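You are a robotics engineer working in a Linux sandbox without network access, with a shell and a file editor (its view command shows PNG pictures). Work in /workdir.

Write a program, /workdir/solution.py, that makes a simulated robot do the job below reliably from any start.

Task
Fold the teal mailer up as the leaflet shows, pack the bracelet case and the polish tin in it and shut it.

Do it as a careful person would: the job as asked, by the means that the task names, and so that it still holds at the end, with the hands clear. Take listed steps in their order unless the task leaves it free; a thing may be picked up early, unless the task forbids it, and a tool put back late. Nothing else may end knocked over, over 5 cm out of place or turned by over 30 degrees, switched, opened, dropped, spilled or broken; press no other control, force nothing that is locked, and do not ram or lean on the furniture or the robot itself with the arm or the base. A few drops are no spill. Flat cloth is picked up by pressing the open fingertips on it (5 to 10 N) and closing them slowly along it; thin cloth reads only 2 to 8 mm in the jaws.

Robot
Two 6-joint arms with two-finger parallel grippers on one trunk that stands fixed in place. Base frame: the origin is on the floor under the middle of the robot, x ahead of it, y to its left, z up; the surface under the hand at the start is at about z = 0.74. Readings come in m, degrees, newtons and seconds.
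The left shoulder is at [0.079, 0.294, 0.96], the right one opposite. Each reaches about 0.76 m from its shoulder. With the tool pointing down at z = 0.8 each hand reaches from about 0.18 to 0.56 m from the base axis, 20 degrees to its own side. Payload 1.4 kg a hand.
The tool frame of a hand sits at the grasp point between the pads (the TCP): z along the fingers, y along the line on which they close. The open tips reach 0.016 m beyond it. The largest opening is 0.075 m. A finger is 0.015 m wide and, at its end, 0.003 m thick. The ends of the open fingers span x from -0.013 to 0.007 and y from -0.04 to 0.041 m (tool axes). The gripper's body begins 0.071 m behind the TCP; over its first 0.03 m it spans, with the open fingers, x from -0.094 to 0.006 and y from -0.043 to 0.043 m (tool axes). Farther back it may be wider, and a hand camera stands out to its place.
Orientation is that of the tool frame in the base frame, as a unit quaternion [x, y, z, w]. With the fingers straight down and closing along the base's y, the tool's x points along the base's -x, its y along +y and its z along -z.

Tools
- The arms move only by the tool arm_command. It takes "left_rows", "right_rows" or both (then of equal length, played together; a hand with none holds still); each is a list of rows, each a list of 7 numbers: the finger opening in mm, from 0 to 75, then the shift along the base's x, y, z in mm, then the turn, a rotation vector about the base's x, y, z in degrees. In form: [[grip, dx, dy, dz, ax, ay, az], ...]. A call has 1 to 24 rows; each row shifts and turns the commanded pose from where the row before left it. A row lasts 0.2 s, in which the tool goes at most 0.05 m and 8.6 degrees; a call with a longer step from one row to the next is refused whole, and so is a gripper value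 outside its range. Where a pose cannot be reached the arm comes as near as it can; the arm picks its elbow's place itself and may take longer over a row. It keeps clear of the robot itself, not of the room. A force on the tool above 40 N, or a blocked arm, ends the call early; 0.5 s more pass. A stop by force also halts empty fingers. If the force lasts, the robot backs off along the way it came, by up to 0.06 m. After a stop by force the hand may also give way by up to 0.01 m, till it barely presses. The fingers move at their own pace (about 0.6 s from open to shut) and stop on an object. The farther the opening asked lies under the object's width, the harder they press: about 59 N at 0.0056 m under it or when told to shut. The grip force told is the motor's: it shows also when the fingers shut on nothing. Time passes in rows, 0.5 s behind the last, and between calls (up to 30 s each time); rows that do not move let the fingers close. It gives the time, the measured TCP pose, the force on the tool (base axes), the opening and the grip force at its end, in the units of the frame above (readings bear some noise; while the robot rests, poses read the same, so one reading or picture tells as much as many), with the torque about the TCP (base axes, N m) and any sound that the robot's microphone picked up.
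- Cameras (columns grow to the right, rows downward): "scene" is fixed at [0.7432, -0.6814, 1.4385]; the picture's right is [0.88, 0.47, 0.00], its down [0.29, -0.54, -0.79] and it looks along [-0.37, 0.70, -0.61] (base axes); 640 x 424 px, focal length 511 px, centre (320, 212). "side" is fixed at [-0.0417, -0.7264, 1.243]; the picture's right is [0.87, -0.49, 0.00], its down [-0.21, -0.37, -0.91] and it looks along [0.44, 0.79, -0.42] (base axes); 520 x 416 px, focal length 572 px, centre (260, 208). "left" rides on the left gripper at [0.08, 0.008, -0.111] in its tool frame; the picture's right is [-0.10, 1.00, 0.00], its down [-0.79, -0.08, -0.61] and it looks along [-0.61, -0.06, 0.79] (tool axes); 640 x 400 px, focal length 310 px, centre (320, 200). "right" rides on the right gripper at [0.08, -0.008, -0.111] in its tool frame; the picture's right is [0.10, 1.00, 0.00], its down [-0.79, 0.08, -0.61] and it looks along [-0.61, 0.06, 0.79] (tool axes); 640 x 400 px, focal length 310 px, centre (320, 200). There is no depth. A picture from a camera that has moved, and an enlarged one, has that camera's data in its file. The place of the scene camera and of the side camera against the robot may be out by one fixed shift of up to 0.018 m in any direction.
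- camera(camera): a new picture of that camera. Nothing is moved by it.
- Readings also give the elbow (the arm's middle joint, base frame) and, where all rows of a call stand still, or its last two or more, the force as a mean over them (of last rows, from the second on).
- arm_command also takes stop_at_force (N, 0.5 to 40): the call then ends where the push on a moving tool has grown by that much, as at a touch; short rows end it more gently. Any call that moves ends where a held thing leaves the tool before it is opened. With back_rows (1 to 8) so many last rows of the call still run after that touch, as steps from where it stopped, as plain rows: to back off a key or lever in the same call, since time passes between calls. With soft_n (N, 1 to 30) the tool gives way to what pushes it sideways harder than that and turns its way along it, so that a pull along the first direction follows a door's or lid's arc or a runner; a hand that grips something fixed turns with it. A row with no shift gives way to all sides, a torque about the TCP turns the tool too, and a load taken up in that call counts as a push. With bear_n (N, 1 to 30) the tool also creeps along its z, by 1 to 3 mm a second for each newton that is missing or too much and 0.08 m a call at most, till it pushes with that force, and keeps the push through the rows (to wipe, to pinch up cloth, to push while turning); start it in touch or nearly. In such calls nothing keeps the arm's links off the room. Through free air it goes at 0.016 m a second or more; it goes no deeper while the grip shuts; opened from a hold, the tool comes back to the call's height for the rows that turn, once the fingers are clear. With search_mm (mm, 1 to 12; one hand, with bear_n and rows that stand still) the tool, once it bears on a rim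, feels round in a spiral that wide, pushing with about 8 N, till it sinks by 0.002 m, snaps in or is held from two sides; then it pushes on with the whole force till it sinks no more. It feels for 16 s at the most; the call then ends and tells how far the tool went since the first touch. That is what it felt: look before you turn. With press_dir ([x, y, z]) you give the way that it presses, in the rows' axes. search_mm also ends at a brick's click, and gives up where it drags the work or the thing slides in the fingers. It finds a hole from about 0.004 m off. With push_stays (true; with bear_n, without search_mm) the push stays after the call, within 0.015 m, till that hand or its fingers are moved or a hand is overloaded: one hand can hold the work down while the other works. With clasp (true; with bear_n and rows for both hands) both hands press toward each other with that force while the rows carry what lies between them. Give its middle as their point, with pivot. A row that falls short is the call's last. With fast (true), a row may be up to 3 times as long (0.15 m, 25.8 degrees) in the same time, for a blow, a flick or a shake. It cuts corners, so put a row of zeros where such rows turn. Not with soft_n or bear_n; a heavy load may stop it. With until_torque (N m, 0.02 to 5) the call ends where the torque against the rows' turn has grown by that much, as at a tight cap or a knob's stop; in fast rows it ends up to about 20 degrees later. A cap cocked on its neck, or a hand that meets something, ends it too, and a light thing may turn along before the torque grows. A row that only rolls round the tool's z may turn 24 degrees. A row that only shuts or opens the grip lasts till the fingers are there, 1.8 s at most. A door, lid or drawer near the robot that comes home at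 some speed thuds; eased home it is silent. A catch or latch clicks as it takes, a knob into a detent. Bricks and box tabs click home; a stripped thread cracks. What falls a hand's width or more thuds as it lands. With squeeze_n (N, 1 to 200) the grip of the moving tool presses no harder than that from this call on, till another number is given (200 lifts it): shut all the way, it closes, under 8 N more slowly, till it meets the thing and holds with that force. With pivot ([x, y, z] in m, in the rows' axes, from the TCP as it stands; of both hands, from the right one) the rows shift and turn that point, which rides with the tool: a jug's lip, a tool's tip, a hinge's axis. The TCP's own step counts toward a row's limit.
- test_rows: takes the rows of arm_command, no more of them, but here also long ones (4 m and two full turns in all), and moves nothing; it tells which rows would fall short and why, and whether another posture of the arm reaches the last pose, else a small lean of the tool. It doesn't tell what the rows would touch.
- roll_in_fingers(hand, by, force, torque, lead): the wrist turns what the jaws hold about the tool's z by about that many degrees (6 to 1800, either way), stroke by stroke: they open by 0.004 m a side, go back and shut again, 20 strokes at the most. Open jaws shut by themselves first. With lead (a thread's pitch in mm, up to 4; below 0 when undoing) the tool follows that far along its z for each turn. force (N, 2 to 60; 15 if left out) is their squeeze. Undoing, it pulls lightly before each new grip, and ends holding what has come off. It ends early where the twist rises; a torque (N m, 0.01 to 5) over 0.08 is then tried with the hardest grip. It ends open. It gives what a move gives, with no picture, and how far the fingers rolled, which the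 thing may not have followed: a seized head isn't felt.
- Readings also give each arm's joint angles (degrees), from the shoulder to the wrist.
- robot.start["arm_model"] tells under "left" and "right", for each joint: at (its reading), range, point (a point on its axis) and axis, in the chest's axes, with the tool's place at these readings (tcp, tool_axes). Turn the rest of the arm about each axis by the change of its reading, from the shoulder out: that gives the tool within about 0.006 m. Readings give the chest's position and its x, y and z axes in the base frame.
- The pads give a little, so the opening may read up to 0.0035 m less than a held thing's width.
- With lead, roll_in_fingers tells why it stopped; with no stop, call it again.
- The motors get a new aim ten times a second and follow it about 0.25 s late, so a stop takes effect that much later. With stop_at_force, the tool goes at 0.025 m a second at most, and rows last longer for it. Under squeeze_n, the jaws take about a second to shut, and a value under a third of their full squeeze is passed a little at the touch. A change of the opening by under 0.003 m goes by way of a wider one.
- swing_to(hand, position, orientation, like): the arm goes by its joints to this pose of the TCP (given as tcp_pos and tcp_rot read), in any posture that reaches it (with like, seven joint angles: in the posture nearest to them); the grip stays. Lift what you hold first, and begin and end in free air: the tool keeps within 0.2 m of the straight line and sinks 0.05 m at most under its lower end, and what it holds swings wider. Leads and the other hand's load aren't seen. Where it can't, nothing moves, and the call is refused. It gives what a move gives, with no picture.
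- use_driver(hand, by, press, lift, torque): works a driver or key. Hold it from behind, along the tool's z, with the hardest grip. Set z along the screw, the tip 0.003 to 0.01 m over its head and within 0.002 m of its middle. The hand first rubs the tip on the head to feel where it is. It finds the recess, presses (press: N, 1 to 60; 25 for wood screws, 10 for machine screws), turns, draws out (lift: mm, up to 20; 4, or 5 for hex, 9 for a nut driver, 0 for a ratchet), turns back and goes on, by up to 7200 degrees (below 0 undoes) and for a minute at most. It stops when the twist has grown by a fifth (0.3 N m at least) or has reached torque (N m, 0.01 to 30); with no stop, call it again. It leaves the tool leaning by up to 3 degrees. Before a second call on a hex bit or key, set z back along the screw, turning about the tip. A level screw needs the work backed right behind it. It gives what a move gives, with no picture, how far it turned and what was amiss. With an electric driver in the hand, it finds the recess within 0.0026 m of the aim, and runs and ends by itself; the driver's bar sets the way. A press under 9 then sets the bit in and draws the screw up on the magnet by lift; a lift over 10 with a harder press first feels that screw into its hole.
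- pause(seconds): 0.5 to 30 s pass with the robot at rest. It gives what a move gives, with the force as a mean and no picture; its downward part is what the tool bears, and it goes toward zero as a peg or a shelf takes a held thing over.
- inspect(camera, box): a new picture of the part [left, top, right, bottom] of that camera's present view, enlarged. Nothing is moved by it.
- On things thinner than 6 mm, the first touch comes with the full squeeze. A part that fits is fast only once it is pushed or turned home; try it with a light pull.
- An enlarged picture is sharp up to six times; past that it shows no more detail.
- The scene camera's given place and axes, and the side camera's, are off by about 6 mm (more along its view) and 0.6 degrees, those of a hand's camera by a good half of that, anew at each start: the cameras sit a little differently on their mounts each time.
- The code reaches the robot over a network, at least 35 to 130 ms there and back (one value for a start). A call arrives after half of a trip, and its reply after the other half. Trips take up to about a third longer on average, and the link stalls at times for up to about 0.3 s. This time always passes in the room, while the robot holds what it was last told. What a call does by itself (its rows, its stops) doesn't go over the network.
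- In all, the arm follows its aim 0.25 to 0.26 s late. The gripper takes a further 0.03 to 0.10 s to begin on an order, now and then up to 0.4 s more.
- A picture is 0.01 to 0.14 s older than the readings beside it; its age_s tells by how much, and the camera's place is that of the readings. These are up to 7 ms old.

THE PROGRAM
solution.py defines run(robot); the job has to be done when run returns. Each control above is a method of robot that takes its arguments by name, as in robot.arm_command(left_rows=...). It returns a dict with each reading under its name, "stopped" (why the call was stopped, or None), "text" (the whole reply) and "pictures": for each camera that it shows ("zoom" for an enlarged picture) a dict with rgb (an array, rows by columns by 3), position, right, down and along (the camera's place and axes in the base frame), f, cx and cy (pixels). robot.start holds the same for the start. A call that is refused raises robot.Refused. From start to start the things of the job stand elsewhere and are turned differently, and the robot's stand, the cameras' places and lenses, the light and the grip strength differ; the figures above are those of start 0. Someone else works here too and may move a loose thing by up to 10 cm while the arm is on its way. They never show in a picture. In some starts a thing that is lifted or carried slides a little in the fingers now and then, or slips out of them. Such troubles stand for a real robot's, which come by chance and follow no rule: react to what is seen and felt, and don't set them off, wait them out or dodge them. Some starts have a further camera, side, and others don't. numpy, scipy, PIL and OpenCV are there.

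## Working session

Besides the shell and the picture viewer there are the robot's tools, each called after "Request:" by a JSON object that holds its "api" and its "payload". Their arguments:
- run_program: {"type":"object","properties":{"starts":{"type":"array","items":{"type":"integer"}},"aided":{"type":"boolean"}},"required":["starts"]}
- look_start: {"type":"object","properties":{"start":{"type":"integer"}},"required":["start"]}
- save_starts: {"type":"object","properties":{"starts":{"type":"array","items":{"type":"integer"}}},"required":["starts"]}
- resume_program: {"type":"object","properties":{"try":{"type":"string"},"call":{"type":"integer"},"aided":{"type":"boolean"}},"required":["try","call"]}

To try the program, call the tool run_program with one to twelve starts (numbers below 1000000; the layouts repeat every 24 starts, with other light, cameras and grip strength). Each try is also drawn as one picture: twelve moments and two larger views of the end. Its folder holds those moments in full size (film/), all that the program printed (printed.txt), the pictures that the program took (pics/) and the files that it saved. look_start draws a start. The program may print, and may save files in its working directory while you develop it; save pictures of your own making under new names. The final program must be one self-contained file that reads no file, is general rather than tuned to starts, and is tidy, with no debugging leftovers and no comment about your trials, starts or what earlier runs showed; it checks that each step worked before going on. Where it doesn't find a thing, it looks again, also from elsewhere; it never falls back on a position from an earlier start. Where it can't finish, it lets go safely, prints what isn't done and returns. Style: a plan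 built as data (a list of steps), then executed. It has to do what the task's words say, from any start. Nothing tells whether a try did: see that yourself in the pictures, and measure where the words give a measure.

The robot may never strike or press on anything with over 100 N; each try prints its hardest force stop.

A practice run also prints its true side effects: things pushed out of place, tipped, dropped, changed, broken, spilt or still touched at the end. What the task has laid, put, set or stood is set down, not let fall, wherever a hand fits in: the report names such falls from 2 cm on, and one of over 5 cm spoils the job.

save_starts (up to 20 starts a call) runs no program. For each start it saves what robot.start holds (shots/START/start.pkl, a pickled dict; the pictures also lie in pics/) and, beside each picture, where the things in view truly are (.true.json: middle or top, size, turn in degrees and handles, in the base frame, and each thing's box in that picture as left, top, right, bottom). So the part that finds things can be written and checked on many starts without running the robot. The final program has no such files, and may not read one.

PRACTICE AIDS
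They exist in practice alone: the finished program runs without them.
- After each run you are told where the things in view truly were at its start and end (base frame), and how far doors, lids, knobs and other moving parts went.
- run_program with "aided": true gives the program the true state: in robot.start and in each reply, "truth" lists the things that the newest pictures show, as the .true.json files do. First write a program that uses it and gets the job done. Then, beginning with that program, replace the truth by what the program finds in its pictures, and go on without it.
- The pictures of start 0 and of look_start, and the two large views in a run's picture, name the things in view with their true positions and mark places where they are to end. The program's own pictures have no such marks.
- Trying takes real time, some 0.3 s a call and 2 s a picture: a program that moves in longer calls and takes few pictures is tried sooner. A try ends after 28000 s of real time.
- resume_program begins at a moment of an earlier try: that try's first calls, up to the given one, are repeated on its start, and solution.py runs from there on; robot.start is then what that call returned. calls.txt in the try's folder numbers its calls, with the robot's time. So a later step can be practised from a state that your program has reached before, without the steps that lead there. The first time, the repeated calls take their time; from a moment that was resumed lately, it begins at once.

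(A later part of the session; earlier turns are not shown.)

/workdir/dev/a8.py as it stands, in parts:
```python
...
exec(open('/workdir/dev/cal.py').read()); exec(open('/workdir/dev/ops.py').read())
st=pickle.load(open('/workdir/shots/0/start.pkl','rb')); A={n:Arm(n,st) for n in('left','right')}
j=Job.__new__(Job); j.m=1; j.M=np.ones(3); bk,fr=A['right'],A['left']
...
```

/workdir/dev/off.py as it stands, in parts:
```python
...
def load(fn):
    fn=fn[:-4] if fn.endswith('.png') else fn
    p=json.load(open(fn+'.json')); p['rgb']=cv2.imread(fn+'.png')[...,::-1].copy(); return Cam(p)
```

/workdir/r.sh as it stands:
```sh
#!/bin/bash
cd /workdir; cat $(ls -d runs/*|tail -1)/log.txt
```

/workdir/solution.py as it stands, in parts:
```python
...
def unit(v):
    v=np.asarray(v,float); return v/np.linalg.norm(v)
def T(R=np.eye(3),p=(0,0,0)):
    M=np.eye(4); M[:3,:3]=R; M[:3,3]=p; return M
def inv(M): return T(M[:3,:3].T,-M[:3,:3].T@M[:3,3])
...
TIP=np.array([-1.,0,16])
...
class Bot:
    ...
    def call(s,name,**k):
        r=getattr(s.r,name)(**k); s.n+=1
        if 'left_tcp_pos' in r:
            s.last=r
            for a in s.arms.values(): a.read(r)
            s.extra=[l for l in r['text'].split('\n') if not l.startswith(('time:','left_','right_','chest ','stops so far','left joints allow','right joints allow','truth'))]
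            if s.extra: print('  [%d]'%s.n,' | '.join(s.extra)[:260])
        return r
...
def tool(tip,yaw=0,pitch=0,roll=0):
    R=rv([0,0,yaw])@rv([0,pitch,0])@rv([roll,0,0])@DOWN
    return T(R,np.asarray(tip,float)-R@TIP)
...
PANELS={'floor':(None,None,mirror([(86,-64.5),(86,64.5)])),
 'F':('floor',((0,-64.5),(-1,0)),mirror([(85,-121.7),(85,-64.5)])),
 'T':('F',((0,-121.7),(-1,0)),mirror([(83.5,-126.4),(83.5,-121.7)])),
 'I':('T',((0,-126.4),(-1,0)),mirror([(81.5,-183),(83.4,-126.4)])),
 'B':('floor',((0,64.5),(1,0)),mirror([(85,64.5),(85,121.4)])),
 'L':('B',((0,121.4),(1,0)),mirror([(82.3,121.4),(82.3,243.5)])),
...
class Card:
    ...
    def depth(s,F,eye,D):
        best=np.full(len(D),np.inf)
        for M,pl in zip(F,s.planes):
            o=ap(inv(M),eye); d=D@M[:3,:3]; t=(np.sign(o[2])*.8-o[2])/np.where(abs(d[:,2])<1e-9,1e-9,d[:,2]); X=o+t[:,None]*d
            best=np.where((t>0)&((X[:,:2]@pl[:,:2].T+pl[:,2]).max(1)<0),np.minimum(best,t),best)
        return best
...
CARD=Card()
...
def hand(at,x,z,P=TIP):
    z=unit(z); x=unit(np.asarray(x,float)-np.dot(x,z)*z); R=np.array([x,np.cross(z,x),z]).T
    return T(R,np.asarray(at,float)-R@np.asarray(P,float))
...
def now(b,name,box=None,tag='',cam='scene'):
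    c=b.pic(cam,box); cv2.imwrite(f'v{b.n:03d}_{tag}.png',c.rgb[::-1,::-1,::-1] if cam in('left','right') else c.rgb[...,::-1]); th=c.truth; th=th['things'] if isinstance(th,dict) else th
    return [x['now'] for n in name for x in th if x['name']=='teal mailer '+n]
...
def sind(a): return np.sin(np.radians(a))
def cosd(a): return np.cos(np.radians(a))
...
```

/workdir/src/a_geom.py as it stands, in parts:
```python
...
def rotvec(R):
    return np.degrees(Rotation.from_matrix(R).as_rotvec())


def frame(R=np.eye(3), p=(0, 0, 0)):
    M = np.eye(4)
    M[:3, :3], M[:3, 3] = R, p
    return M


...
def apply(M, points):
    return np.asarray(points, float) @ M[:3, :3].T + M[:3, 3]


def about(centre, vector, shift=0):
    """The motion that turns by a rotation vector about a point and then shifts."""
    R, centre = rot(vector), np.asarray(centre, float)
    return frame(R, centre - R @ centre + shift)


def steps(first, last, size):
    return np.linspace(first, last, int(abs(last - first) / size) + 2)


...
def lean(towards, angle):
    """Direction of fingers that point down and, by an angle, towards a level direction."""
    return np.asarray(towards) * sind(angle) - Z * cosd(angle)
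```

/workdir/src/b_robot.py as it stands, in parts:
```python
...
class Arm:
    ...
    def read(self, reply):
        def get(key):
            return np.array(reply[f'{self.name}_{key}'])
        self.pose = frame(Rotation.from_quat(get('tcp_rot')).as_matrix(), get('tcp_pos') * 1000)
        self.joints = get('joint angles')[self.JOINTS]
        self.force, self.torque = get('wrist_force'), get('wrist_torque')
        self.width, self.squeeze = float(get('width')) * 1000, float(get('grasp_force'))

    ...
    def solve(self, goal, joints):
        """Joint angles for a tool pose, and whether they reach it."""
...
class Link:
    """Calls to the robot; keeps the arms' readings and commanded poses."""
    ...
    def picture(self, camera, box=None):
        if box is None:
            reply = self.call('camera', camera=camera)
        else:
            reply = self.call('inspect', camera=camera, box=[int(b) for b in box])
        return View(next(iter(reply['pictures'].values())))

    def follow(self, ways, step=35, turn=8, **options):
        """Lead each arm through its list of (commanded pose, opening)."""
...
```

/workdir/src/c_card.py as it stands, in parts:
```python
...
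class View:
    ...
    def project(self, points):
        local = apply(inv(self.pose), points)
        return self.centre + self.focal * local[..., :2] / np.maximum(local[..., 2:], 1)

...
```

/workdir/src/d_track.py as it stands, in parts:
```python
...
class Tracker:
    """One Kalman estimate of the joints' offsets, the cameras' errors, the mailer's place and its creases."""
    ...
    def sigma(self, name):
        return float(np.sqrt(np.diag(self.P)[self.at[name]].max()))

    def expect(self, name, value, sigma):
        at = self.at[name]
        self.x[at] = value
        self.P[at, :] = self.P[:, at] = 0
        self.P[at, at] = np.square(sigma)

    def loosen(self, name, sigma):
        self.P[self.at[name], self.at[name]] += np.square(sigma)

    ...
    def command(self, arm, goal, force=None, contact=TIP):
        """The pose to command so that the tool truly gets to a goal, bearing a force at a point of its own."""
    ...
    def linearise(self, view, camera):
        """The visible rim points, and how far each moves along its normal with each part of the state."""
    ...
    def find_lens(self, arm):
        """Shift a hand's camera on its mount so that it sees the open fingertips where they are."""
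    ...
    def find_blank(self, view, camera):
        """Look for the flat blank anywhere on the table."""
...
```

```bash
cd /workdir/src; cat > e_ops.py <<'P'
# ---------------------------------------------------------------- moves in the mailer's frame

def way(pose, grip, force=None, contact=None):
    """A waypoint: tool pose, opening, and the force that the tool should bear at a point."""
    return pose, grip, force, TIP if contact is None else apply(inv(pose), contact)


def raised(point, height):
    return way(frame(p=Z * height) @ point[0], point[1])


def outward(name):
    """Level direction from a crease to the free end of its panel, in the flat blank."""
    return np.cross(Z, PANELS[name][2])


class Hands:
    """Moving and looking."""

    def __init__(self, robot):
        self.link = Link(robot)
        self.state = Tracker(self.link)
        self.fixed = {name: View(picture) for name, picture in robot.start['pictures'].items() if name not in self.link.arms}
        self.front = self.back = None

    def move(self, ways, **options):
        place, mirror = self.state.place(), self.state.mirror
        self.link.follow({arm: [(self.state.command(arm, place @ pose @ mirror, None if force is None else place[:3, :3] @ force,
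                                                    apply(mirror, contact)), grip) for pose, grip, force, contact in points]
                          for arm, points in ways.items()}, **options)

    def shift(self, arm, by=(0, 0, 0), grip=None, rows=2, **options):
        by = self.state.place()[:3, :3] @ by
        self.link.follow({arm: [(frame(p=by * (i + 1) / rows) @ arm.command, arm.grip if grip is None else grip)
                                for i in range(rows)]}, **options)

    def wait(self, seconds):
        self.link.call('pause', seconds=seconds)

    def pose(self, arm):
        return inv(self.state.place()) @ self.state.tool(arm) @ self.state.mirror

    def miss(self, arm, point):
        return apply(point[0], TIP) - apply(self.pose(arm), TIP)

    def settle(self, arm, point, times=1, limit=14):
        """Make up for what the soft joints fall short of a waypoint."""
        total = np.zeros(3)
        for _ in range(times):
            miss = self.miss(arm, point)
            if np.linalg.norm(miss) < 1.5:
                break
            wanted = (total + miss) * min(1, limit / np.linalg.norm(total + miss))
            self.shift(arm, wanted - total)
            total = wanted

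    def rise(self, arm, height=100, grip=None):
        pose = self.pose(arm)
        self.move({arm: [way(frame(p=Z * max(0, height - apply(pose, TIP)[2])) @ pose, arm.grip if grip is None else grip)]})

    def park(self, *arms):
        self.move({arm: [way(hand((50, 290 if arm is self.back else -290, 170), -N), arm.grip)] for arm in arms})

    def look(self, arm):
        return self.state.update(self.link.picture(arm.name), arm.name)

    def survey(self, camera='scene'):
        """Look at the mailer through a fixed camera, enlarged."""
        view = self.fixed[camera]
        frames = CARD.frames(self.state.place(), self.state['creases'])[CARD.panel]
        pixels = view.project(np.einsum('nij,nj->ni', frames[:, :3, :3], CARD.points) + frames[:, :3, 3])
        low, high = np.maximum(pixels.min(0) - 25, 0), np.minimum(pixels.max(0) + 25, view.size)
        return self.state.update(self.link.picture(camera, [*low, *high]), camera) if (high - low).min() > 40 else 0

    def disturb(self, shift=4, **creases):
        self.state.loosen('place', [shift / 3, shift, shift])

    def approach(self, arm, point, height, **options):
        """Go to above a waypoint and look from there."""
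        self.move({arm: [raised(point, height)]}, **options)
        self.look(arm)


class Folder(Hands):
    """The ways to bend the card."""

    def pin(self, arm, at, away, force=14, height=80):
        """Press on the card with shut fingers, the hand leaning away."""
        point = way(hand((*at, 0), -N, lean(-away, 25)), 0)
        self.move({arm: [raised(point, height), raised(point, 8)]}, squeeze_n=200)
        self.settle(arm, raised(point, 8))
        self.move({arm: [point, way(point[0], 0, Z * force)]}, step=12)

    def drag(self, x, y, spots=(180, -105)):
        """Slide the blank under two fingertips till it lies square to the table with its middle here."""
        arms = {arm: hand((0, v, -16), -N, lean(-np.sign(v) * V, 20)) for arm, v in zip((self.back, self.front), spots)}
        self.move({arm: [raised(way(pose, 0), h) for h in (105, 24)] for arm, pose in arms.items()})
        self.move({arm: [way(pose, 0)] for arm, pose in arms.items()}, step=12)
        start, goal = self.state['place'], np.array([0, x, y])
        count = int(np.linalg.norm((goal - start) * [2.5, 1, 1]) / 12) + 1
        moves = [inv(self.state.place()) @ self.state.place(start + (goal - start) * (i + 1) / count) for i in range(count)]
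        self.move({arm: [way(M @ pose, 0) for M in moves] for arm, pose in arms.items()})
        self.state.expect('place', goal, [2.5, 7, 7])
        for _ in range(2):
            turn = self.state.place()[:3, :3]
            self.link.follow({arm: [(frame(p=turn @ (self.miss(arm, way(pose, 0)) * [1, 1, 0])) @ arm.command, 0)]
                              for arm, pose in arms.items()}, step=6)
        self.move({arm: [raised(way(pose, 0), 21)] for arm, pose in arms.items()}, step=12)
        self.move({arm: [raised(way(pose, 0), 116)] for arm, pose in arms.items()})
        self.survey()

    def pinch(self, arm, name, hinge, length, bulk, roll=34, tilt=-4):
        """Hold the card down with one finger, squeeze the panel's rim with the other and roll the hand to lift it."""
        out, angle = outward(name), self.state[name]
        span = length * cosd(angle) + 4
        opening = min(75, span + 13)
        spot = np.array(hinge, float) + out * (span - opening)

        def at(height, turn, width, grip, force=None):
            return way(hand(spot + Z * height, bulk, lean(out, turn), -out, width), grip, force, spot + Z * height)
        self.approach(arm, at(0, tilt, opening, opening), 45, squeeze_n=200)
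        self.move({arm: [at(9, tilt, opening, opening)]})
        spot = spot + self.miss(arm, at(9, tilt, opening, opening)) * [1, 1, 0]
        self.move({arm: [at(0, tilt, opening, opening), at(0, tilt, opening, opening, Z * 15)]}, step=15)
        self.shift(arm, grip=length - 1, rows=3, squeeze_n=11)
        turns = np.r_[tilt + 1:2:1.5, 2:roll + 1:2.5]
        self.move({arm: [at(0, t, arm.width, length - 1, Z * 15 + out * 4 * min(1, (t - tilt) / 6)) for t in turns]})
        if arm.width > length + 1:
            self.wait(3)
        self.move({arm: [at(0, roll, 75, 75), at(30, roll, 75, 75), at(50, 0, 75, 75)]}, squeeze_n=200, step=15)
        self.disturb()
        self.state.expect(name, angle + 9, 8)
        self.look(arm)

    def crease(self, arm, name, hinge, length, bulk, peak):
        """Lead a lifted panel over with the pad of one open finger, far enough for it to spring back upright."""
        out, hinge, radius = outward(name), np.array(hinge, float), length - 14

        def at(angle, bite=8):
            if angle <= 90:
                spot = out * (length * cosd(angle) + HALF_CARD - bite * np.clip((80 - angle) / 30, 0, 1))
                spot = spot + Z * max(5, length * sind(angle) - 14)
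            else:
                spot = out * (radius * cosd(angle) + HALF_CARD) + Z * (radius * sind(angle) + HALF_CARD)
            return way(hand(hinge + spot, bulk, -Z, out, 75), 75)
        angle = self.state[name]
        self.approach(arm, at(angle, -7), 45)
        angle = self.state[name]
        self.move({arm: [at(angle, -7)] + [at(a) for a in steps(angle, peak, 9)]})
        self.settle(arm, at(peak), 2)
        self.wait(6)
        self.peek('peak', arm)
        self.move({arm: [at(a, 0) for a in np.linspace(peak, 0.577 * peak - 14, 8)]})
        self.rise(arm)
        self.disturb()
        self.state.expect(name, 0.55 * peak - 4, 9)
        self.look(arm)

    def grasp_wall(self, arm, name, v, bulk, pitch=0):
        """Shut the fingers on a side wall; returns the tool's pose there."""
        out = outward(name)

        def at(grip, up=0):
            wall = out * cosd(self.state[name]) + Z * sind(self.state[name])
            return raised(way(hand(86 * out + v * V + 28 * wall, bulk, bulk * sind(pitch) - wall * cosd(pitch)), grip), up)
        self.approach(arm, at(40), 60, squeeze_n=200)
        self.move({arm: [at(40)]})
        self.settle(arm, at(40))
        self.shift(arm, grip=0, rows=1, squeeze_n=40)
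        self.shift(arm, rows=2)
        if not 0.2 < arm.width < 5:
            print('width', arm.width)
        return at(0)[0]

    def hoist(self, arm, pose, name, angle, give=0):
        """Tip the gripped tray about a crease whose panel lies on the table, which bends that crease."""
        _, point, axis, _ = PANELS[name]
        foot = apply(pose, TIP + 28 * Z)

        def at(a):
            return way(about(point, -axis * a) @ about(foot, axis * a * give) @ pose, 0)
        self.move({arm: [at(a) for a in steps(0, angle, 4)]})
        self.settle(arm, at(angle))
        self.wait(4)
        self.peek('hoisted', arm)
        self.move({arm: [at(a) for a in steps(angle, 0, 5)]})
        self.state.expect(name, 0.6 * angle - 6, 8)

    def let_go(self, arm):
        self.shift(arm, grip=40, rows=3, squeeze_n=200)
        self.rise(arm, 90)
        self.disturb(6)
        for name in ('near side', 'far side'):
            self.state.loosen(name, 4)
        self.look(arm)

    def ear(self, arm, name, peak=152):
        """Push an ear round with a fingertip near the table, the hand leaning outward."""
        out, along = outward(PANELS[name][0]), outward(name)

        def at(angle, height=6, clear=0, opening=32):
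            roll, opening = np.interp(angle, [60, 110, 150], [7, 0, -8]), np.interp(angle, [110, 135], [opening, 0])
            yaw = np.interp(angle, [0, 60], [30 if out[0] > 0 else 10, 35])
            (ear, face), (line, normal) = ((along * cosd(a) - out * sind(a), out * cosd(a) + along * sind(a)) for a in (angle, yaw))
            spot = 86 * out + 62.2 * along + Z * height + ear * np.interp(angle, [30, 110], [55, 45])
            spot = spot + face * (1 + clear + np.interp(angle - yaw, [0, 60, 120], [0, 8, 7]))
            return way(hand(spot, -line, lean(-line, 32) - normal * sind(roll), normal, opening), opening)
        self.approach(arm, at(0, 6, 26, 55), 75)
        self.move({arm: [at(0, 6, 24, 55)]})
        self.settle(arm, at(0, 6, 24, 55))
        self.move({arm: [at(a) for a in np.linspace(0, peak, 16)]})
        self.settle(arm, at(peak))
        self.wait(6)
        self.peek('peak', arm)
        rest = 0.577 * peak - 10
        self.move({arm: [at(a) for a in np.linspace(peak, rest, 8)] + [at(rest, 80)]})
        self.disturb()
        self.state.expect(name, 82, 10)
        self.state.loosen(PANELS[name][0], 4)
        self.look(arm)

    def calibrate(self):
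        best = self.state.find_blank(self.fixed['scene'], 'scene')
        self.state.mirror[1, 1] = best[1]
        self.state.expect('place', best[2:], [2, 20, 20])
        self.back, self.front = (self.link.arms[name] for name in ('right', 'left')[::best[1]])
        self.survey()
        for arm in (self.front, self.back):
            self.state.find_lens(arm)
            self.look(arm)
        for n, v, height, yaw, pitch in ((60, 170, 190, 0, 0), (40, 150, 130, 55, 20), (20, 170, 110, 80, -5)):
            self.move({arm: [way(hand((n, s * v + 40, height), bulk, lean(bulk, pitch)), 0)]
                       for arm, s in ((self.back, 1), (self.front, -1))
                       for bulk in [self.level(-N * cosd(yaw) - s * V * sind(yaw))]})
            for arm in (self.front, self.back):
                self.look(arm)

    def level(self, direction):
        """A direction in the frame that the mailer would have if it lay square to the table."""
        return self.state.place()[:3, :3].T @ self.state.place([0, 0, 0])[:3, :3] @ direction


P
cat > y_dev.py <<'P'
import pickle,io,base64,time
np.set_printoptions(precision=1,suppress=True,linewidth=200)
LOG=open('log.txt','w'); CALLS=[0]; TRUTH={}; JOB=[None]; ROBOT=[None]; OVER=[True]
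def log(*a):
    print(*[np.round(x,1) if isinstance(x,(np.ndarray,float)) else x for x in a],file=LOG); LOG.flush()
def short(n): return ''.join(w[0] for w in n.split()) if ' ' in n else n
class Spy:
    Refused=Exception
    def __init__(s,r): s.r=r; s.start=r.start; s.Refused=r.Refused; ROBOT[0]=s
    def __getattr__(s,name):
        def f(**k):
            r=getattr(s.r,name)(**k); CALLS[0]+=1; j=JOB[0]
            if r.get('truth'):
                t=r['truth']; t=t['things'] if isinstance(t,dict) else t
                if r.get('pictures'): TRUTH['new']={x['name']:x for x in t}; TRUTH.update(TRUTH['new'])
            ex=[l for l in r['text'].split('\n') if not l.startswith(('time:','left_','right_','chest ','stops so far','left joints allow','right joints allow','truth'))]
            if ex and name not in('camera','inspect'): log('  [%d]'%CALLS[0],' | '.join(ex)[:230])
            if 'time' in r: TRUTH['time']=r['time']
            return r
        return f
def true_angles(j,new=True):
    nf={'right':'near','left':'far'} if j.state.mirror[1,1]>0 else {'right':'far','left':'near'}; out={}
    for n,x in (TRUTH.get('new',{}) if new else TRUTH).items():
        if n.startswith('teal mailer ') and 'now' in x:
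            w=n[12:].replace('lid flap','flap').replace('lid wing','wing').split(); w[0]=nf.get(w[0],w[0]); out[' '.join(w)]=x['now']
    return out
_play=Link.play
def play(s,parts,*a):
    try: return _play(s,parts,*a)
    finally:
        j=JOB[0]
        for arm in parts: open('data.txt','a').write(repr([CALLS[0],arm.name,parts[arm][-1][0].tolist(),arm.pose.tolist(),arm.joints.tolist(),arm.force.tolist(),arm.torque.tolist(),apply(j.pose(arm),TIP).tolist(),arm.width,arm.squeeze])+'\n')
Link.play=play
_update=Tracker.update; SEEN={}
def update(s,view,camera):
    j=JOB[0]; arm=s.link.arms.get(camera); before=j.pose(arm) if arm else None; p0=s['place']; sh=_update(s,view,camera); ta=true_angles(j); txt=[]
    for n in CREASES:
        if n in ta and (abs(ta[n]-SEEN.get(n,0))>1.5 or abs(ta[n]-s[n])>4): txt.append('%s=%.0f/%.0f~%.0f'%(short(n),ta[n],s[n],s.sigma(n))); SEEN[n]=ta[n]
    m=TRUTH.get('new',{}).get('teal mailer')
    if m:
        tr=np.array([(m['yaw']+90)%180-90,m['centre'][0]*1000,m['centre'][1]*1000]); txt.append('B%s err%s'%(tr.round(),(s['place']-tr).round()))
        if m['tilt']: txt.append('TILT %s'%m['tilt'])
    if arm: now=j.pose(arm); txt.append('d%s %.1f'%((apply(now,TIP)-apply(before,TIP)).round(),np.linalg.norm(rotvec(now[:3,:3]@before[:3,:3].T))))
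    log(CALLS[0],camera,'%.2f'%sh,*txt)
    if OVER[0]:
        i,p,n,o,J=s.linearise(view,camera); im=np.uint8(view.rgb[...,::-1]).copy(); im[view.hidden>0]//=2
        for q,f in zip(p,o): cv2.circle(im,tuple(np.int32(q*8)),7,(0,0,255) if f else (0,255,255),-1,cv2.LINE_AA,3)
        cv2.imwrite('o%03d_%s.png'%(CALLS[0],camera),im[::-1,::-1] if arm else im)
    return sh
Tracker.update=update
def peek(j,tag,arm=None,at=None,half=170,cam='scene'):
    at=(apply(j.pose(arm),TIP) if arm else np.zeros(3)) if at is None else np.array(at,float)
    cam=cam if cam in j.fixed else 'scene'; v=j.fixed[cam]; P=apply(j.state.place(),at); p=v.project(P); w=half*v.focal/v.depth(P)
    view=j.link.picture(cam,[*np.maximum(p-[w,.66*w],0),*np.minimum(p+[w,.66*w],v.size)]); cv2.imwrite('v%03d_%s.png'%(CALLS[0],tag),np.uint8(view.rgb[...,::-1]))
    ta=true_angles(j); txt=['%s=%.0f'%(short(n),x) for n,x in ta.items() if abs(x-SEEN.get(n,0))>1.5]; SEEN.update(ta); m=TRUTH.get('new',{}).get('teal mailer',{})
    log(CALLS[0],'>>',tag,*txt,'tilt %s'%m['tilt'] if m.get('tilt') else '',*(('F',(j.state.place()[:3,:3].T@arm.force).round(),'tip',apply(j.pose(arm),TIP).round(),'w',arm.width) if arm else ()))
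Hands.peek=peek
def cheat(j):
    for n,x in true_angles(j,False).items(): j.state.expect(n,x,1)
def begin(robot,cls):
    j=JOB[0]=cls(Spy(robot)); return j
def save(j):
    class P(pickle.Pickler):
        def persistent_id(s,o):
            if o is ROBOT[0]: return 'robot'
            if isinstance(o,type) and globals().get(o.__name__) is o and o.__module__==Hands.__module__: return o.__name__
            if isinstance(o,np.ndarray) and o.size>50000: return 'none'
    with open(f'state{CALLS[0]}.pkl','wb') as f: P(f).dump((j,CALLS[0],SEEN))
    log('saved',CALLS[0],'t',TRUTH.get('time'))
def restore(robot):
    spy=Spy(robot)
    class U(pickle.Unpickler):
        def persistent_load(s,p): return spy if p=='robot' else None if p=='none' else globals()[p]
    j,CALLS[0],seen=U(io.BytesIO(base64.b64decode(STATE))).load(); SEEN.update(seen); JOB[0]=j; return j
EDGE=[275,270,304,304,304,233,350,312,279,312,283,275,245,262,254,300,245,241,220,207,283,250,190,258]
P
cat > /workdir/mk.sh <<'P'
#!/bin/bash
# mk.sh runfile [RUN CALL]
cd /workdir/src; cat [a-g]_*.py y_dev.py /workdir/exp/$1.py > ../solution.py
[ -n "$2" ] && echo "STATE='$(base64 -w0 $(ls -d ../runs/$2*)/state$3.pkl)'" >> ../solution.py
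python3 -m py_compile ../solution.py
P
cat > /workdir/dat.sh <<'P'
#!/bin/bash
cd /workdir; python3 - $1 $2 ${3:-$(ls -d runs/*|tail -1)} <<'Q'
import numpy as np,sys
np.set_printoptions(precision=0,suppress=True,linewidth=200)
for l in open(sys.argv[3]+'/data.txt'):
    n,side,cmd,pose,q,F,tq,tip,w,sq=eval(l); cmd,pose=np.array(cmd),np.array(pose); t=lambda M:M[:3,3]+16*M[:3,2]
    if int(sys.argv[1])<=n<=int(sys.argv[2]): print(n,side[0],'tip',np.array(tip),'lag',t(cmd)-t(pose),'q',np.array(q),'F',np.array(F),'T',np.array(tq)*10,'w %.1f %.0f'%(w,sq))
Q
P
chmod +x /workdir/mk.sh; mkdir -p /workdir/exp; cat > /workdir/exp/a.py <<'P'
def sides(j):
    a,h=j.front,j.back
    j.park(h)
    for _ in range(4):
        if j.state['near side']>11: break
        j.pinch(a,'near side',(86,-42,0),57,V)
    j.pin(h,(-10,95),V); j.crease(a,'near side',(86,-42,0),57,V,162); j.rise(h); save(j)
    j.pin(h,(-100,50),unit(V-.3*N),height=100)
    p=j.grasp_wall(a,'near side',-35,V); j.hoist(a,p,'far side',42,.4); j.let_go(a); j.rise(h); j.survey(); save(j)
    j.pin(h,(30,95),V); j.crease(a,'far side',(-86,-42,0),57,V,162); j.survey()
    if j.state['near side']<80: j.crease(a,'near side',(86,-42,0),57,V,162)
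    j.rise(h); save(j)
def ears(j):
    for which,a,h,s in(('front',j.front,j.back,1),('back',j.back,j.front,-1)):
        j.park(a); j.pin(h,(10,s*90),s*V)
        for side in('near','far'): j.ear(a,f'{side} {which} ear')
        j.rise(h,110); j.survey(); save(j)
def run(robot):
    j=begin(robot,Folder); j.calibrate(); m=j.state.mirror[1,1]; j.drag(390,95*m); save(j); sides(j); j.drag(390,25*m); save(j); ears(j)
P
cd /workdir; ./mk.sh a
```

```text
(no output)
```

Request:
{"api": "run_program", "payload": {"starts": [8], "aided": true}}

```text
start 8: the program ran to its end; ended at 286 s after 163 calls; force stops 0; side effects: none; picture: runs/041_start8/film.png
truly, at the start (base frame, m): teal mailer middle [0.421, 0.046, 0.741], turned 167.0 degrees; bracelet case middle [0.548, 0.357, 0.748], turned -2.0 degrees; teal mailer inside top [0.421, 0.045, 0.742], turned 167.0 degrees; polish tin middle [0.363, -0.313, 0.748], turned 94.0 degrees; teal mailer right front ear middle [0.331, 0.161, 0.741], turned to -0.0 degrees (shut 90.0, open 0.0); teal mailer right lid wing middle [0.277, -0.111, 0.741], turned to 0.0 degrees (shut 90.0, open 0.0); teal mailer right back ear middle [0.289, -0.017, 0.741], turned to 0.0 degrees (shut 90.0, open 0.0); teal mailer right side middle [0.309, 0.072, 0.741], turned to -0.0 degrees (shut 90.0, open 0.0); teal mailer lid middle [0.379, -0.132, 0.741], turned to -0.0 degrees (shut 90.0, open 0.0); teal mailer back wall middle [0.399, -0.045, 0.741], turned to -0.0 degrees (shut 90.0, open 0.0); teal mailer front wall middle [0.442, 0.137, 0.741], turned to -0.0 degrees (shut 90.0, open 0.0); teal mailer wall top middle [0.449, 0.167, 0.741], turned to -0.0 degrees (shut 90.0, open 0.0); teal mailer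 inner wall middle [0.456, 0.196, 0.741], turned to -0.0 degrees (shut 90.0, open 0.0); teal mailer lid flap middle [0.359, -0.215, 0.741], turned to -0.0 degrees (shut 90.0, open 0.0); teal mailer left lid wing middle [0.479, -0.159, 0.741], turned to 0.0 degrees (shut 90.0, open 0.0); teal mailer left back ear middle [0.511, -0.069, 0.741], turned to 0.0 degrees (shut 90.0, open 0.0)
truly, at the end (base frame, m): teal mailer middle [0.403, 0.02, 0.741], turned 178.0 degrees; bracelet case middle [0.548, 0.357, 0.748], turned -2.0 degrees; teal mailer inside top [0.403, 0.019, 0.742], turned 178.0 degrees; polish tin middle [0.363, -0.313, 0.748], turned 94.0 degrees; teal mailer back wall middle [0.4, -0.073, 0.741], turned to -0.0 degrees (shut 90.0, open 0.0); teal mailer right back ear middle [0.336, -0.043, 0.776], turned to 84.4 degrees (shut 90.0, open 0.0); teal mailer right front ear middle [0.341, 0.087, 0.776], turned to 85.2 degrees (shut 90.0, open 0.0); teal mailer front wall middle [0.407, 0.113, 0.741], turned to 0.0 degrees (shut 90.0, open 0.0); teal mailer wall top middle [0.408, 0.144, 0.741], turned to 0.8 degrees (shut 90.0, open 0.0); teal mailer left back ear middle [0.514, -0.076, 0.741], turned to 0.1 degrees (shut 90.0, open 0.0); teal mailer inner wall middle [0.409, 0.174, 0.741], turned to -0.0 degrees (shut 90.0, open 0.0); teal mailer lid middle [0.396, -0.163, 0.741], turned to -0.0 degrees (shut 90.0, open 0.0); teal mailer right side middle [0.31, 0.023, 0.769], turned to 75.2 degrees (shut 90.0, open 0.0); teal mailer left side middle [0.518, 0.015, 0.741], turned to 0.1 degrees (shut 90.0, open 0.0); teal mailer left lid wing middle [0.5, -0.17, 0.741], turned to 0.3 degrees (shut 90.0, open 0.0); teal mailer left front ear middle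 [0.521, 0.107, 0.741], turned to 0.3 degrees (shut 90.0, open 0.0)
truly, parts that move: teal mailer right front ear turns from 90 (shut) to 0 (open) degrees: -0 at the start, -9.2 to 145 on the way, 85.2 at the end; teal mailer right lid wing turns from 90 (shut) to 0 (open) degrees: 0 at the start, 0 to 0.7 on the way, 0.6 at the end; teal mailer right back ear turns from 90 (shut) to 0 (open) degrees: 0 at the start, -9.4 to 141.7 on the way, 84.4 at the end; teal mailer right side turns from 90 (shut) to 0 (open) degrees: -0 at the start, -0 to 145.3 on the way, 75.2 at the end; teal mailer lid turns from 90 (shut) to 0 (open) degrees: -0 at the start, -0.4 to 0.4 on the way, -0 at the end; teal mailer back wall turns from 90 (shut) to 0 (open) degrees: -0 at the start, -1.7 to 0.1 on the way, -0 at the end; teal mailer front wall turns from 90 (shut) to 0 (open) degrees: -0 at the start, -0.1 to 0.1 on the way, 0 at the end; teal mailer wall top turns from 90 (shut) to 0 (open) degrees: -0 at the start, -0 to 0.8 on the way, 0.8 at the end
```

```bash
cd /workdir; ./r.sh
```

```text
1 scene 0.95 B[-13. 421.  46.] err[-0. -1. -4.]
3 left 0.92 B[-13. 421.  46.] err[-1. -8. -4.] d[  5. -10.  -2.] 5.8
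5 right 0.93 B[-13. 421.  46.] err[-0.  1. -2.] d[12.  0. -0.] 3.3
7 left 0.95 B[-13. 421.  46.] err[-0. -7. -3.] d[-3.  5.  4.] 0.3
8 right 0.94 B[-13. 421.  46.] err[ 0. -2. -0.] d[-2.  4.  2.] 0.6
10 left 0.96 B[-13. 421.  46.] err[ 0. -4. -1.] d[-2. -5. -1.] 1.0
11 right 0.88 B[-13. 421.  46.] err[ 1. -2.  0.] d[-3.  4.  0.] 0.3
13 left 0.94 B[-13. 421.  46.] err[ 1. -6.  4.] d[-3. -1.  5.] 0.8
14 right 0.90 B[-13. 421.  46.] err[ 1. -6.  4.] d[-1. -2. -2.] 0.5
22 scene 0.93 B[ -2. 395.  89.] err[ 1. -6.  4.]
saved 22 t 21.8
25 left 0.64 B[ -2. 395.  89.] err[ 1. -9.  6.] d[-2. -4. -4.] 1.0
31 left 0.94 ns=6/-3~2 B[ -3. 402.  87.] err[  1. -15.   4.] d[ 6. -3. -1.] 1.0
33 left 0.97 ns=6/-3~1 B[ -3. 402.  87.] err[  1. -15.   4.] d[-0.  0.  0.] 0.2
39 left 0.88 ns=19/-3~2 B[ -4. 406.  86.] err[  2. -15.   4.] d[ 5.  1. -1.] 0.9
41 left 0.86 ns=19/-4~1 B[ -4. 406.  86.] err[  2. -14.   4.] d[-0.  0. -0.] 0.2
47 left 0.85 ns=23/-6~2 B[ -4. 409.  84.] err[  1. -14.   4.] d[ 4. -0. -1.] 0.7
49 left 0.86 ns=23/-7~1 B[ -4. 409.  84.] err[  1. -14.   4.] d[-0. -0. -0.] 0.2
55 left 0.83 ns=30/-10~1 B[ -4. 410.  84.] err[  1. -13.   3.] d[ 1.  0. -0.] 0.3
60 left 0.86 ns=30/-10~1 B[ -4. 410.  84.] err[  1. -13.   3.] d[-0.  0.  0.] 0.2
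65 >> peak ns=145 nbe=-9 nfe=-9  F [ 4. -1.  4.] tip [ 13. -43.  14.] w 75.2
68 left 0.92 ns=85/84~0 nfe=-1/-0~0 nbe=-1/-0~0 B[ -4. 411.  85.] err[  1. -10.   3.] d[4. 2. 2.] 0.4
saved 69 t 120.8
  [70] right hand out of reach, approached as far as the arm can: row 3 (row 3: the arm can't take that pose from this posture; short by 0.025 m and 2.0 degrees)
  [72] right hand out of reach, approached as far as the arm can: row 1 (row 1: the arm can't take that pose from this posture; short by 0.012 m and 0.0 degrees)
74 left 0.85 B[ -4. 411.  83.] err[  1. -11.   5.] d[-1. -3. -2.] 0.5
82 >> hoisted ns=77 bw=-2 tilt 32 F [-1.  1. -1.] tip [ 35. -36. 140.] w 1.4
86 left 0.86 bw=0/0~0 ns=85/85~0 B[ -5. 411.  80.] err[  1. -11.   4.] d[ 1. -2.  1.] 0.4
88 scene 0.86 B[ -5. 411.  80.] err[ 1. -9.  6.]
saved 88 t 146.2
93 left 0.00 B[ -5. 411.  80.] err[ 1. -9.  6.] d[1. 1. 0.] 0.1
98 >> peak  F [ 1. -0. -2.] tip [ -7. -42.  12.] w 74.9
101 left 0.65 fs=0/82~9 B[ -5. 412.  81.] err[ 2. -7.  9.] d[4. 3. 4.] 0.2
102 scene 0.68 fs=0/65~1 B[ -5. 412.  81.] err[  2. -10.   6.]
saved 103 t 173.4
111 scene 0.71 B[ -2. 401.  19.] err[ 2. -8.  7.]
saved 111 t 185.0
117 left 0.71 fs=0/65~1 B[ -2. 402.  20.] err[ 2. -9.  6.] d[-4.  3. -3.] 0.2
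123 >> peak nfe=145 ns=81  F [ 0. -1.  1.] tip [ 57. -26.   6.] w 0.1
125 left 0.65 ns=76/76~0 nfe=86/85~0 fs=0/65~1 B[ -2. 402.  20.] err[  1. -10.   9.] d[2. 1. 3.] 0.3
127 left 0.59 fs=0/65~1 B[ -2. 402.  20.] err[ 1. -9.  9.] d[3. 0. 4.] 0.2
133 >> peak  F [ 3. -3.  4.] tip [-61. -26.   8.] w 0.0
135 left 0.48 ffe=0/70~3 B[ -2. 403.  21.] err[  2. -10.   6.] d[-1. -2. -3.] 0.8
137 scene 0.66 fs=0/60~1 ffe=0/66~1 B[ -2. 402.  18.] err[ 2. -9.  8.]
saved 137 t 234.7
143 right 0.72 fs=0/60~1 ffe=0/66~1 B[ -2. 402.  18.] err[ 2. -9.  8.] d[-4.  0.  1.] 0.8
149 >> peak nbe=142 ns=80  F [-3.  2.  4.] tip [50. 28. 11.] w 0.0
151 right 0.62 ns=75/75~0 nbe=85/86~1 fs=0/60~1 ffe=0/66~1 B[ -2. 403.  18.] err[  1. -12.  11.] d[-1.  2. -1.] 0.5
153 right 0.48 fs=0/60~1 ffe=0/66~1 B[ -2. 403.  18.] err[  1. -10.  13.] d[ 1.  4. -0.] 0.6
159 >> peak  F [3. 3. 3.] tip [-59.  26.  10.] w 0.1
161 right 0.00 fs=0/60~4 ffe=0/66~1 fbe=0/82~10 B[ -2. 403.  18.] err[  1. -10.  13.] d[-1. -2.  0.] 0.4
163 scene 0.74 fs=0/61~1 ffe=0/66~1 fbe=0/82~10 B[ -2. 403.  20.] err[ 2. -7. 10.]
saved 163 t 285.3
```

```bash
cd /workdir; ./dat.sh 24 39; cat > dev/mock.py <<'P'
import pickle,glob,os,sys
for f in sorted(glob.glob('/workdir/src/[a-g]_*.py')): exec(open(f).read())
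np.set_printoptions(precision=0,suppress=True,linewidth=200)
START=pickle.load(open('/workdir/shots/0/start.pkl','rb'))
LO=np.array([-140,-80,36,-83,10,-113]); HI=np.array([160,110,141,83,170,113])
class Mock:
    start=START
def mock(cls,x,y,yaw=0,**ang):
    j=cls(Mock()); j.state.expect('place',[yaw,x,y],1); j.back,j.front=j.link.arms['right'],j.link.arms['left']; j.worst=(99,'')
    for k,v in ang.items(): j.state.expect(k.replace('_',' '),v,1)
    j.look=j.survey=j.peek=j.wait=j.settle=j.measure=lambda *a,**k:1
    def follow(ways,**k):
        for arm,pts in ways.items():
            for pose,g in pts[::max(1,len(pts)//4)]+pts[-1:]:
                q,ok=arm.solve(pose,arm.joints); m=np.minimum(q-LO,HI-q); tip=apply(pose,TIP)
                w=(m.min(),'%s%d'%(arm.name[0],m.argmin()+1)) if ok else (-99,arm.name[0]+'X')
                if tip[0]<235 and abs(tip[1])<200: w=min(w,((tip[0]-235)/3,arm.name[0]+'b'))
                j.worst=min(j.worst,w); arm.command=arm.pose=pose; arm.grip=g; arm.width=max(g,1.5)
                if ok: arm.joints=q
    j.link.follow=follow
    return j
def table(name,fn,cls=None,xs=(370,390,410,430,450),ys=range(-120,161,40),**ang):
    print(name,'y=',list(ys))
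    for x in xs:
        row=[]
        for y in ys:
            j=mock(cls or Folder,x,y,**ang); fn(j); row.append('%4d%-3s'%(j.worst[0],j.worst[1] if j.worst[0]<4 else ''))
        print('  ',x,*row)
P
cat > dev/m1.py <<'P'
exec(open('/workdir/dev/mock.py').read())
def pin2(j,arm,at,bulk,along):
    p=hand((*at,0),bulk,along); j.move({arm:[raised(way(p,0),80),way(p,0,Z*14)]})
table('hoist grip',lambda j:j.hoist(j.front,j.grasp_wall(j.front,'near side',-35,V),'far side',42,.4),near_side=85)
table('pin -V',lambda j:pin2(j,j.back,(-100,55),-V,lean(-V,25)))
table('pin wing far',lambda j:pin2(j,j.back,(-97,195),-V,lean(-V,25)))
table('pin wing near',lambda j:pin2(j,j.back,(97,195),-N,lean(-V,20)))
table('hoist near wing',lambda j:j.hoist(j.front,j.grasp_wall(j.front,'far side',-20,V),'near wing',42,.2),far_side=85)
table('hoist flap',lambda j:j.hoist(j.front,j.grasp_wall(j.front,'near side',-20,V,30),'flap',42),near_side=85)
P
time python3 dev/m1.py
```

```text
24 l tip [109. -42.  42.] lag [-1.  0.  1.] q [ 46.  18. 129.  26.  91. -43.] F [-0.  1.  1.] T [0. 1. 1.] w 73.7 0
26 l tip [108. -41.   9.] lag [-2.  1. -3.] q [ 47.  22. 132.  18.  91. -42.] F [ 0. -1.  3.] T [ 1.  1. -0.] w 73.7 0
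27 l tip [111. -39.  -5.] lag [-17.  -8. -26.] q [ 47.  24. 133.  14.  90. -42.] F [-4.  2. 24.] T [ 3. -6.  0.] w 73.3 0
28 l tip [109. -39.  -5.] lag [-19.  -7. -25.] q [ 47.  24. 133.  14.  91. -41.] F [-4.  3. 23.] T [ 3. -5.  1.] w 69.1 11
29 l tip [100. -45.  13.] lag [ 24.  -3. -28.] q [ 34.  50.  91.  64.  71. -62.] F [-5. -1. 10.] T [ 0. -1.  0.] w 56.3 0
30 l tip [111. -42.  49.] lag [-1.  1.  1.] q [ 45.  17. 126.  32.  88. -44.] F [ 4. -3. -1.] T [-0.  0. -1.] w 74.6 0
32 l tip [109. -41.  42.] lag [-1.  1. -0.] q [ 46.  17. 128.  26.  91. -44.] F [-1.  2.  0.] T [-1.  0. -0.] w 74.6 0
34 l tip [107. -39.   8.] lag [-3.  3. -2.] q [ 46.  23. 130.  18.  91. -44.] F [ 1. -0.  2.] T [0. 0. 1.] w 74.6 0
35 l tip [111. -40.  -5.] lag [-17.  -7. -25.] q [ 47.  25. 132.  14.  90. -42.] F [-7.  4. 26.] T [ 2. -7.  1.] w 74.0 0
36 l tip [108. -39.  -6.] lag [-20.  -6. -25.] q [ 47.  25. 132.  14.  91. -42.] F [-3.  2. 23.] T [ 3. -4.  1.] w 66.2 9
37 l tip [101. -45.  12.] lag [ 24.  -1. -28.] q [ 34.  51.  89.  66.  72. -62.] F [-4. -0. 10.] T [-0. -1.  1.] w 55.5 0
38 l tip [112. -44.  49.] lag [-1.  1.  1.] q [ 45.  18. 125.  33.  88. -45.] F [ 3. -3. -1.] T [ 0.  1. -0.] w 74.7 0
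hoist grip y= [-120, -80, -40, 0, 40, 80, 120, 160]
   370  -99lX   -99lX   -20l4    -8l4    -3l4     0l4     1l4     2l3 
   390  -99lX   -99lX   -99lX   -14l4    -7l4    -3l4    -1l4     0l4 
   410  -99lX   -99lX   -99lX   -99lX   -12l4    -7l4    -4l4    -2l4 
   430  -99lX   -99lX   -99lX   -99lX   -21l4   -12l4    -8l4    -5l4 
   450  -99lX   -99lX   -99lX   -99l3   -99lX   -20l4   -13l4   -10l4 
pin -V y= [-120, -80, -40, 0, 40, 80, 120, 160]
   370   34      35      35      35      33      23       8     -99rX 
   390   30      31      32      31      24      12     -10r3   -99rX 
   410   27      28      28      23      13      -3r3   -99rX   -99rX 
   430   22      23      19      11      -2r3   -99rX   -99rX   -99rX 
   450   17      13       5      -8r3   -99rX   -99rX   -99rX   -99rX 
pin wing far y= [-120, -80, -40, 0, 40, 80, 120, 160]
   370   14      21      27      33      35      36      36      35   
   390   15      21      27      30      32      32      32      30   
   410   15      21      24      26      28      28      28      20   
   430   14      18      20      22      23      24      17       7   
   450    9      13      15      17      17      12       3r3   -22r3 
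pin wing near y= [-120, -80, -40, 0, 40, 80, 120, 160]
   370    6       2r3     1r3     0r3     2r3     4       8      14   
   390   11       7       6       5       7       9      13      18   
   410   15      12      11      11      12      14      18      23   
   430   21      18      16      16      17      19      23      28   
   450   26      23      22      21      22      25      29      34   
hoist near wing y= [-120, -80, -40, 0, 40, 80, 120, 160]
   370  -99lX   -99lX   -99lX   -99lX     1l4     8      13      15   
   390  -99lX   -99lX   -99lX   -99lX   -99lX     2l4     8      12   
   410  -99lX   -99lX   -99lX   -99lX   -99lX   -22l3     2l4     7   
   430  -99lX   -99lX   -99lX   -99lX   -99lX   -99lX  -115l3     0l4 
   450  -99lX   -99lX   -99lX   -99lX   -99lX   -99lX   -99lX   -99lX 
hoist flap y= [-120, -80, -40, 0, 40, 80, 120, 160]
   370  -99lX   -99lX   -99lX   -99lX   -12l4    -4l3    -8l3   -10l3 
   390  -99lX   -99lX   -99lX   -99lX   -15l4    -5l4    -3l3    -5l3 
   410  -99lX   -99lX   -99lX   -99lX   -22l4    -7l4     0l4     0l3 
   430  -99lX   -99lX   -99lX   -99lX   -99lX    -9l4    -1l4     3l4 
   450  -99lX   -99lX   -99lX   -99lX   -99lX   -13l4    -3l4     2l4 
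real	0m23.957s
user	0m22.619s
sys	0m1.404s
```

```bash
cd /workdir; python3 - <<'P'
s=open('src/e_ops.py').read()
a=s.index("    def hoist("); b=s.index("    def let_go(")
s=s[:a]+'''    def hoist(self, arm, wall, pose, bends):
        """Lift the tray by its gripped wall while the first panel named stays on the table; the creases bend by so much."""
        name, angles = next(iter(bends)), self.state['creases']
        change = np.array([bends.get(crease, 0) for crease in CREASES])
        lying, held = (list(PANELS).index(n) for n in (name, wall))

        def wall_frame(part):
            frames = CARD.frames(np.eye(4), angles + part * change)
            return inv(frames[lying]) @ frames[held]
        start = CARD.frames(np.eye(4), angles)[lying]
        points = [way(start @ wall_frame(part) @ inv(start @ wall_frame(0)) @ pose, 0) for part in np.linspace(0, 1, 11)]
        self.move({arm: points})
        self.settle(arm, points[-1])
        self.wait(4)
        self.peek('hoisted', arm, half=300)
        self.move({arm: points[::-1]})
        self.state.expect(name, 0.6 * bends[name] - 6, 8)

'''+s[b:]
s=s.replace('''    def pin(self, arm, at, away, force=14, height=80):
        """Press on the card with shut fingers, the hand leaning away."""
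        point = way(hand((*at, 0), -N, lean(-away, 25)), 0)''','''    def pin(self, arm, at, away, bulk=-N, tilt=25, force=14, height=80):
        """Press on the card with shut fingers, the hand leaning away."""
        point = way(hand((*at, 0), bulk, lean(-away, tilt)), 0)''')
open('src/e_ops.py','w').write(s)
P
cat > dev/m1.py <<'P'
exec(open('/workdir/dev/mock.py').read())
def H(wall,v,pitch,b): return lambda j:j.hoist(j.front,wall,j.grasp_wall(j.front,wall,v,V,pitch),b)
k=dict(ys=range(-40,161,40),near_side=85,far_side=85)
table('hoist far',H('near side',-30,28,{'far side':38,'near side':-13}),**{**k,'far_side':0})
table('hoist flap',H('near side',20,30,{'flap':38,'lid':-9,'back wall':-9}),**k)
table('pin flap',lambda j:j.pin(j.back,(0,257),V,tilt=10),**k)
table('hoist nw',H('far side',10,28,{'near wing':38,'far side':-10}),**k)
table('pinch ns',lambda j:j.pinch(j.front,'near side',(86,-42,0),57,V,26,-9),ys=range(-40,161,40))
table('pinch ns 0',lambda j:j.pinch(j.front,'near side',(86,20,0),57,V,26,-9),ys=range(-40,161,40))
table('pinch nw',lambda j:j.pinch(j.back,'near wing',(82.3,200,0),52,-V,26,-9),ys=range(-40,161,40))
P
time python3 dev/m1.py
```

```text
hoist far y= [-40, 0, 40, 80, 120, 160]
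   370   15       7       1l3    -4l3    -7l3    -9l3 
   390   18      11       5       0l3    -3l3    -5l3 
   410   15      15       9       4       1l3     0l3 
   430   10      11      11       9       5       4   
   450    4       6       7       6       4       2l4 
hoist flap y= [-40, 0, 40, 80, 120, 160]
   370   19      15       7       1l3    -4l3    -8l3 
   390   17      18      11       5       0l3    -3l3 
   410   15      22      15       9       4       1l3 
   430    9      20      19      13       9       5   
   450    0l3    17      23      18      13      10   
pin flap y= [-40, 0, 40, 80, 120, 160]
   370   27      26      27      29      32      36   
   390   32      32      33      35      35      34   
   410   30      31      32      32      32      31   
   430   27      29      29      30      29      28   
   450   24      26      26      26      26      24   
hoist nw y= [-40, 0, 40, 80, 120, 160]
   370   13      25      25      19      15      12   
   390   -1l3    15      25      24      19      16   
   410  -99lX     0l3    14      21      21      20   
   430  -99lX   -99lX    -2l3     9      16      15   
   450  -99lX   -99lX  -104l3   -14l3     1l3     7   
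pinch ns y= [-40, 0, 40, 80, 120, 160]
   370   11      15      13       4      -3l3    -9l3 
   390    7      12      16       7       0l3    -6l3 
   410    3l4     9      12      11       3l3    -2l3 
   430   -1l4     5       9      12       7       1l3 
   450   -9l4     0l4     5       9      11       5   
pinch ns 0 y= [-40, 0, 40, 80, 120, 160]
   370    0l4     8      13      17       9       1l3 
   390   -7l4     4      10      14      12       4   
   410  -99lX    -1l4     6      10      14       7   
   430  -99lX    -8l4     1l4     7      10      11   
   450  -99lX   -99lX    -3l4     2l4     7      10   
pinch nw y= [-40, 0, 40, 80, 120, 160]
   370  -14r3    -8r3    -1r3     6      14      15   
   390  -10r3    -4r3     1r3     9      15      11   
   410   -6r3    -1r3     5      12      12       8   
   430   -1r3     3r3     9      11       8       4   
   450    2r3     7      10       8       4       0r4 
real	0m15.778s
user	0m14.695s
sys	0m1.258s
```

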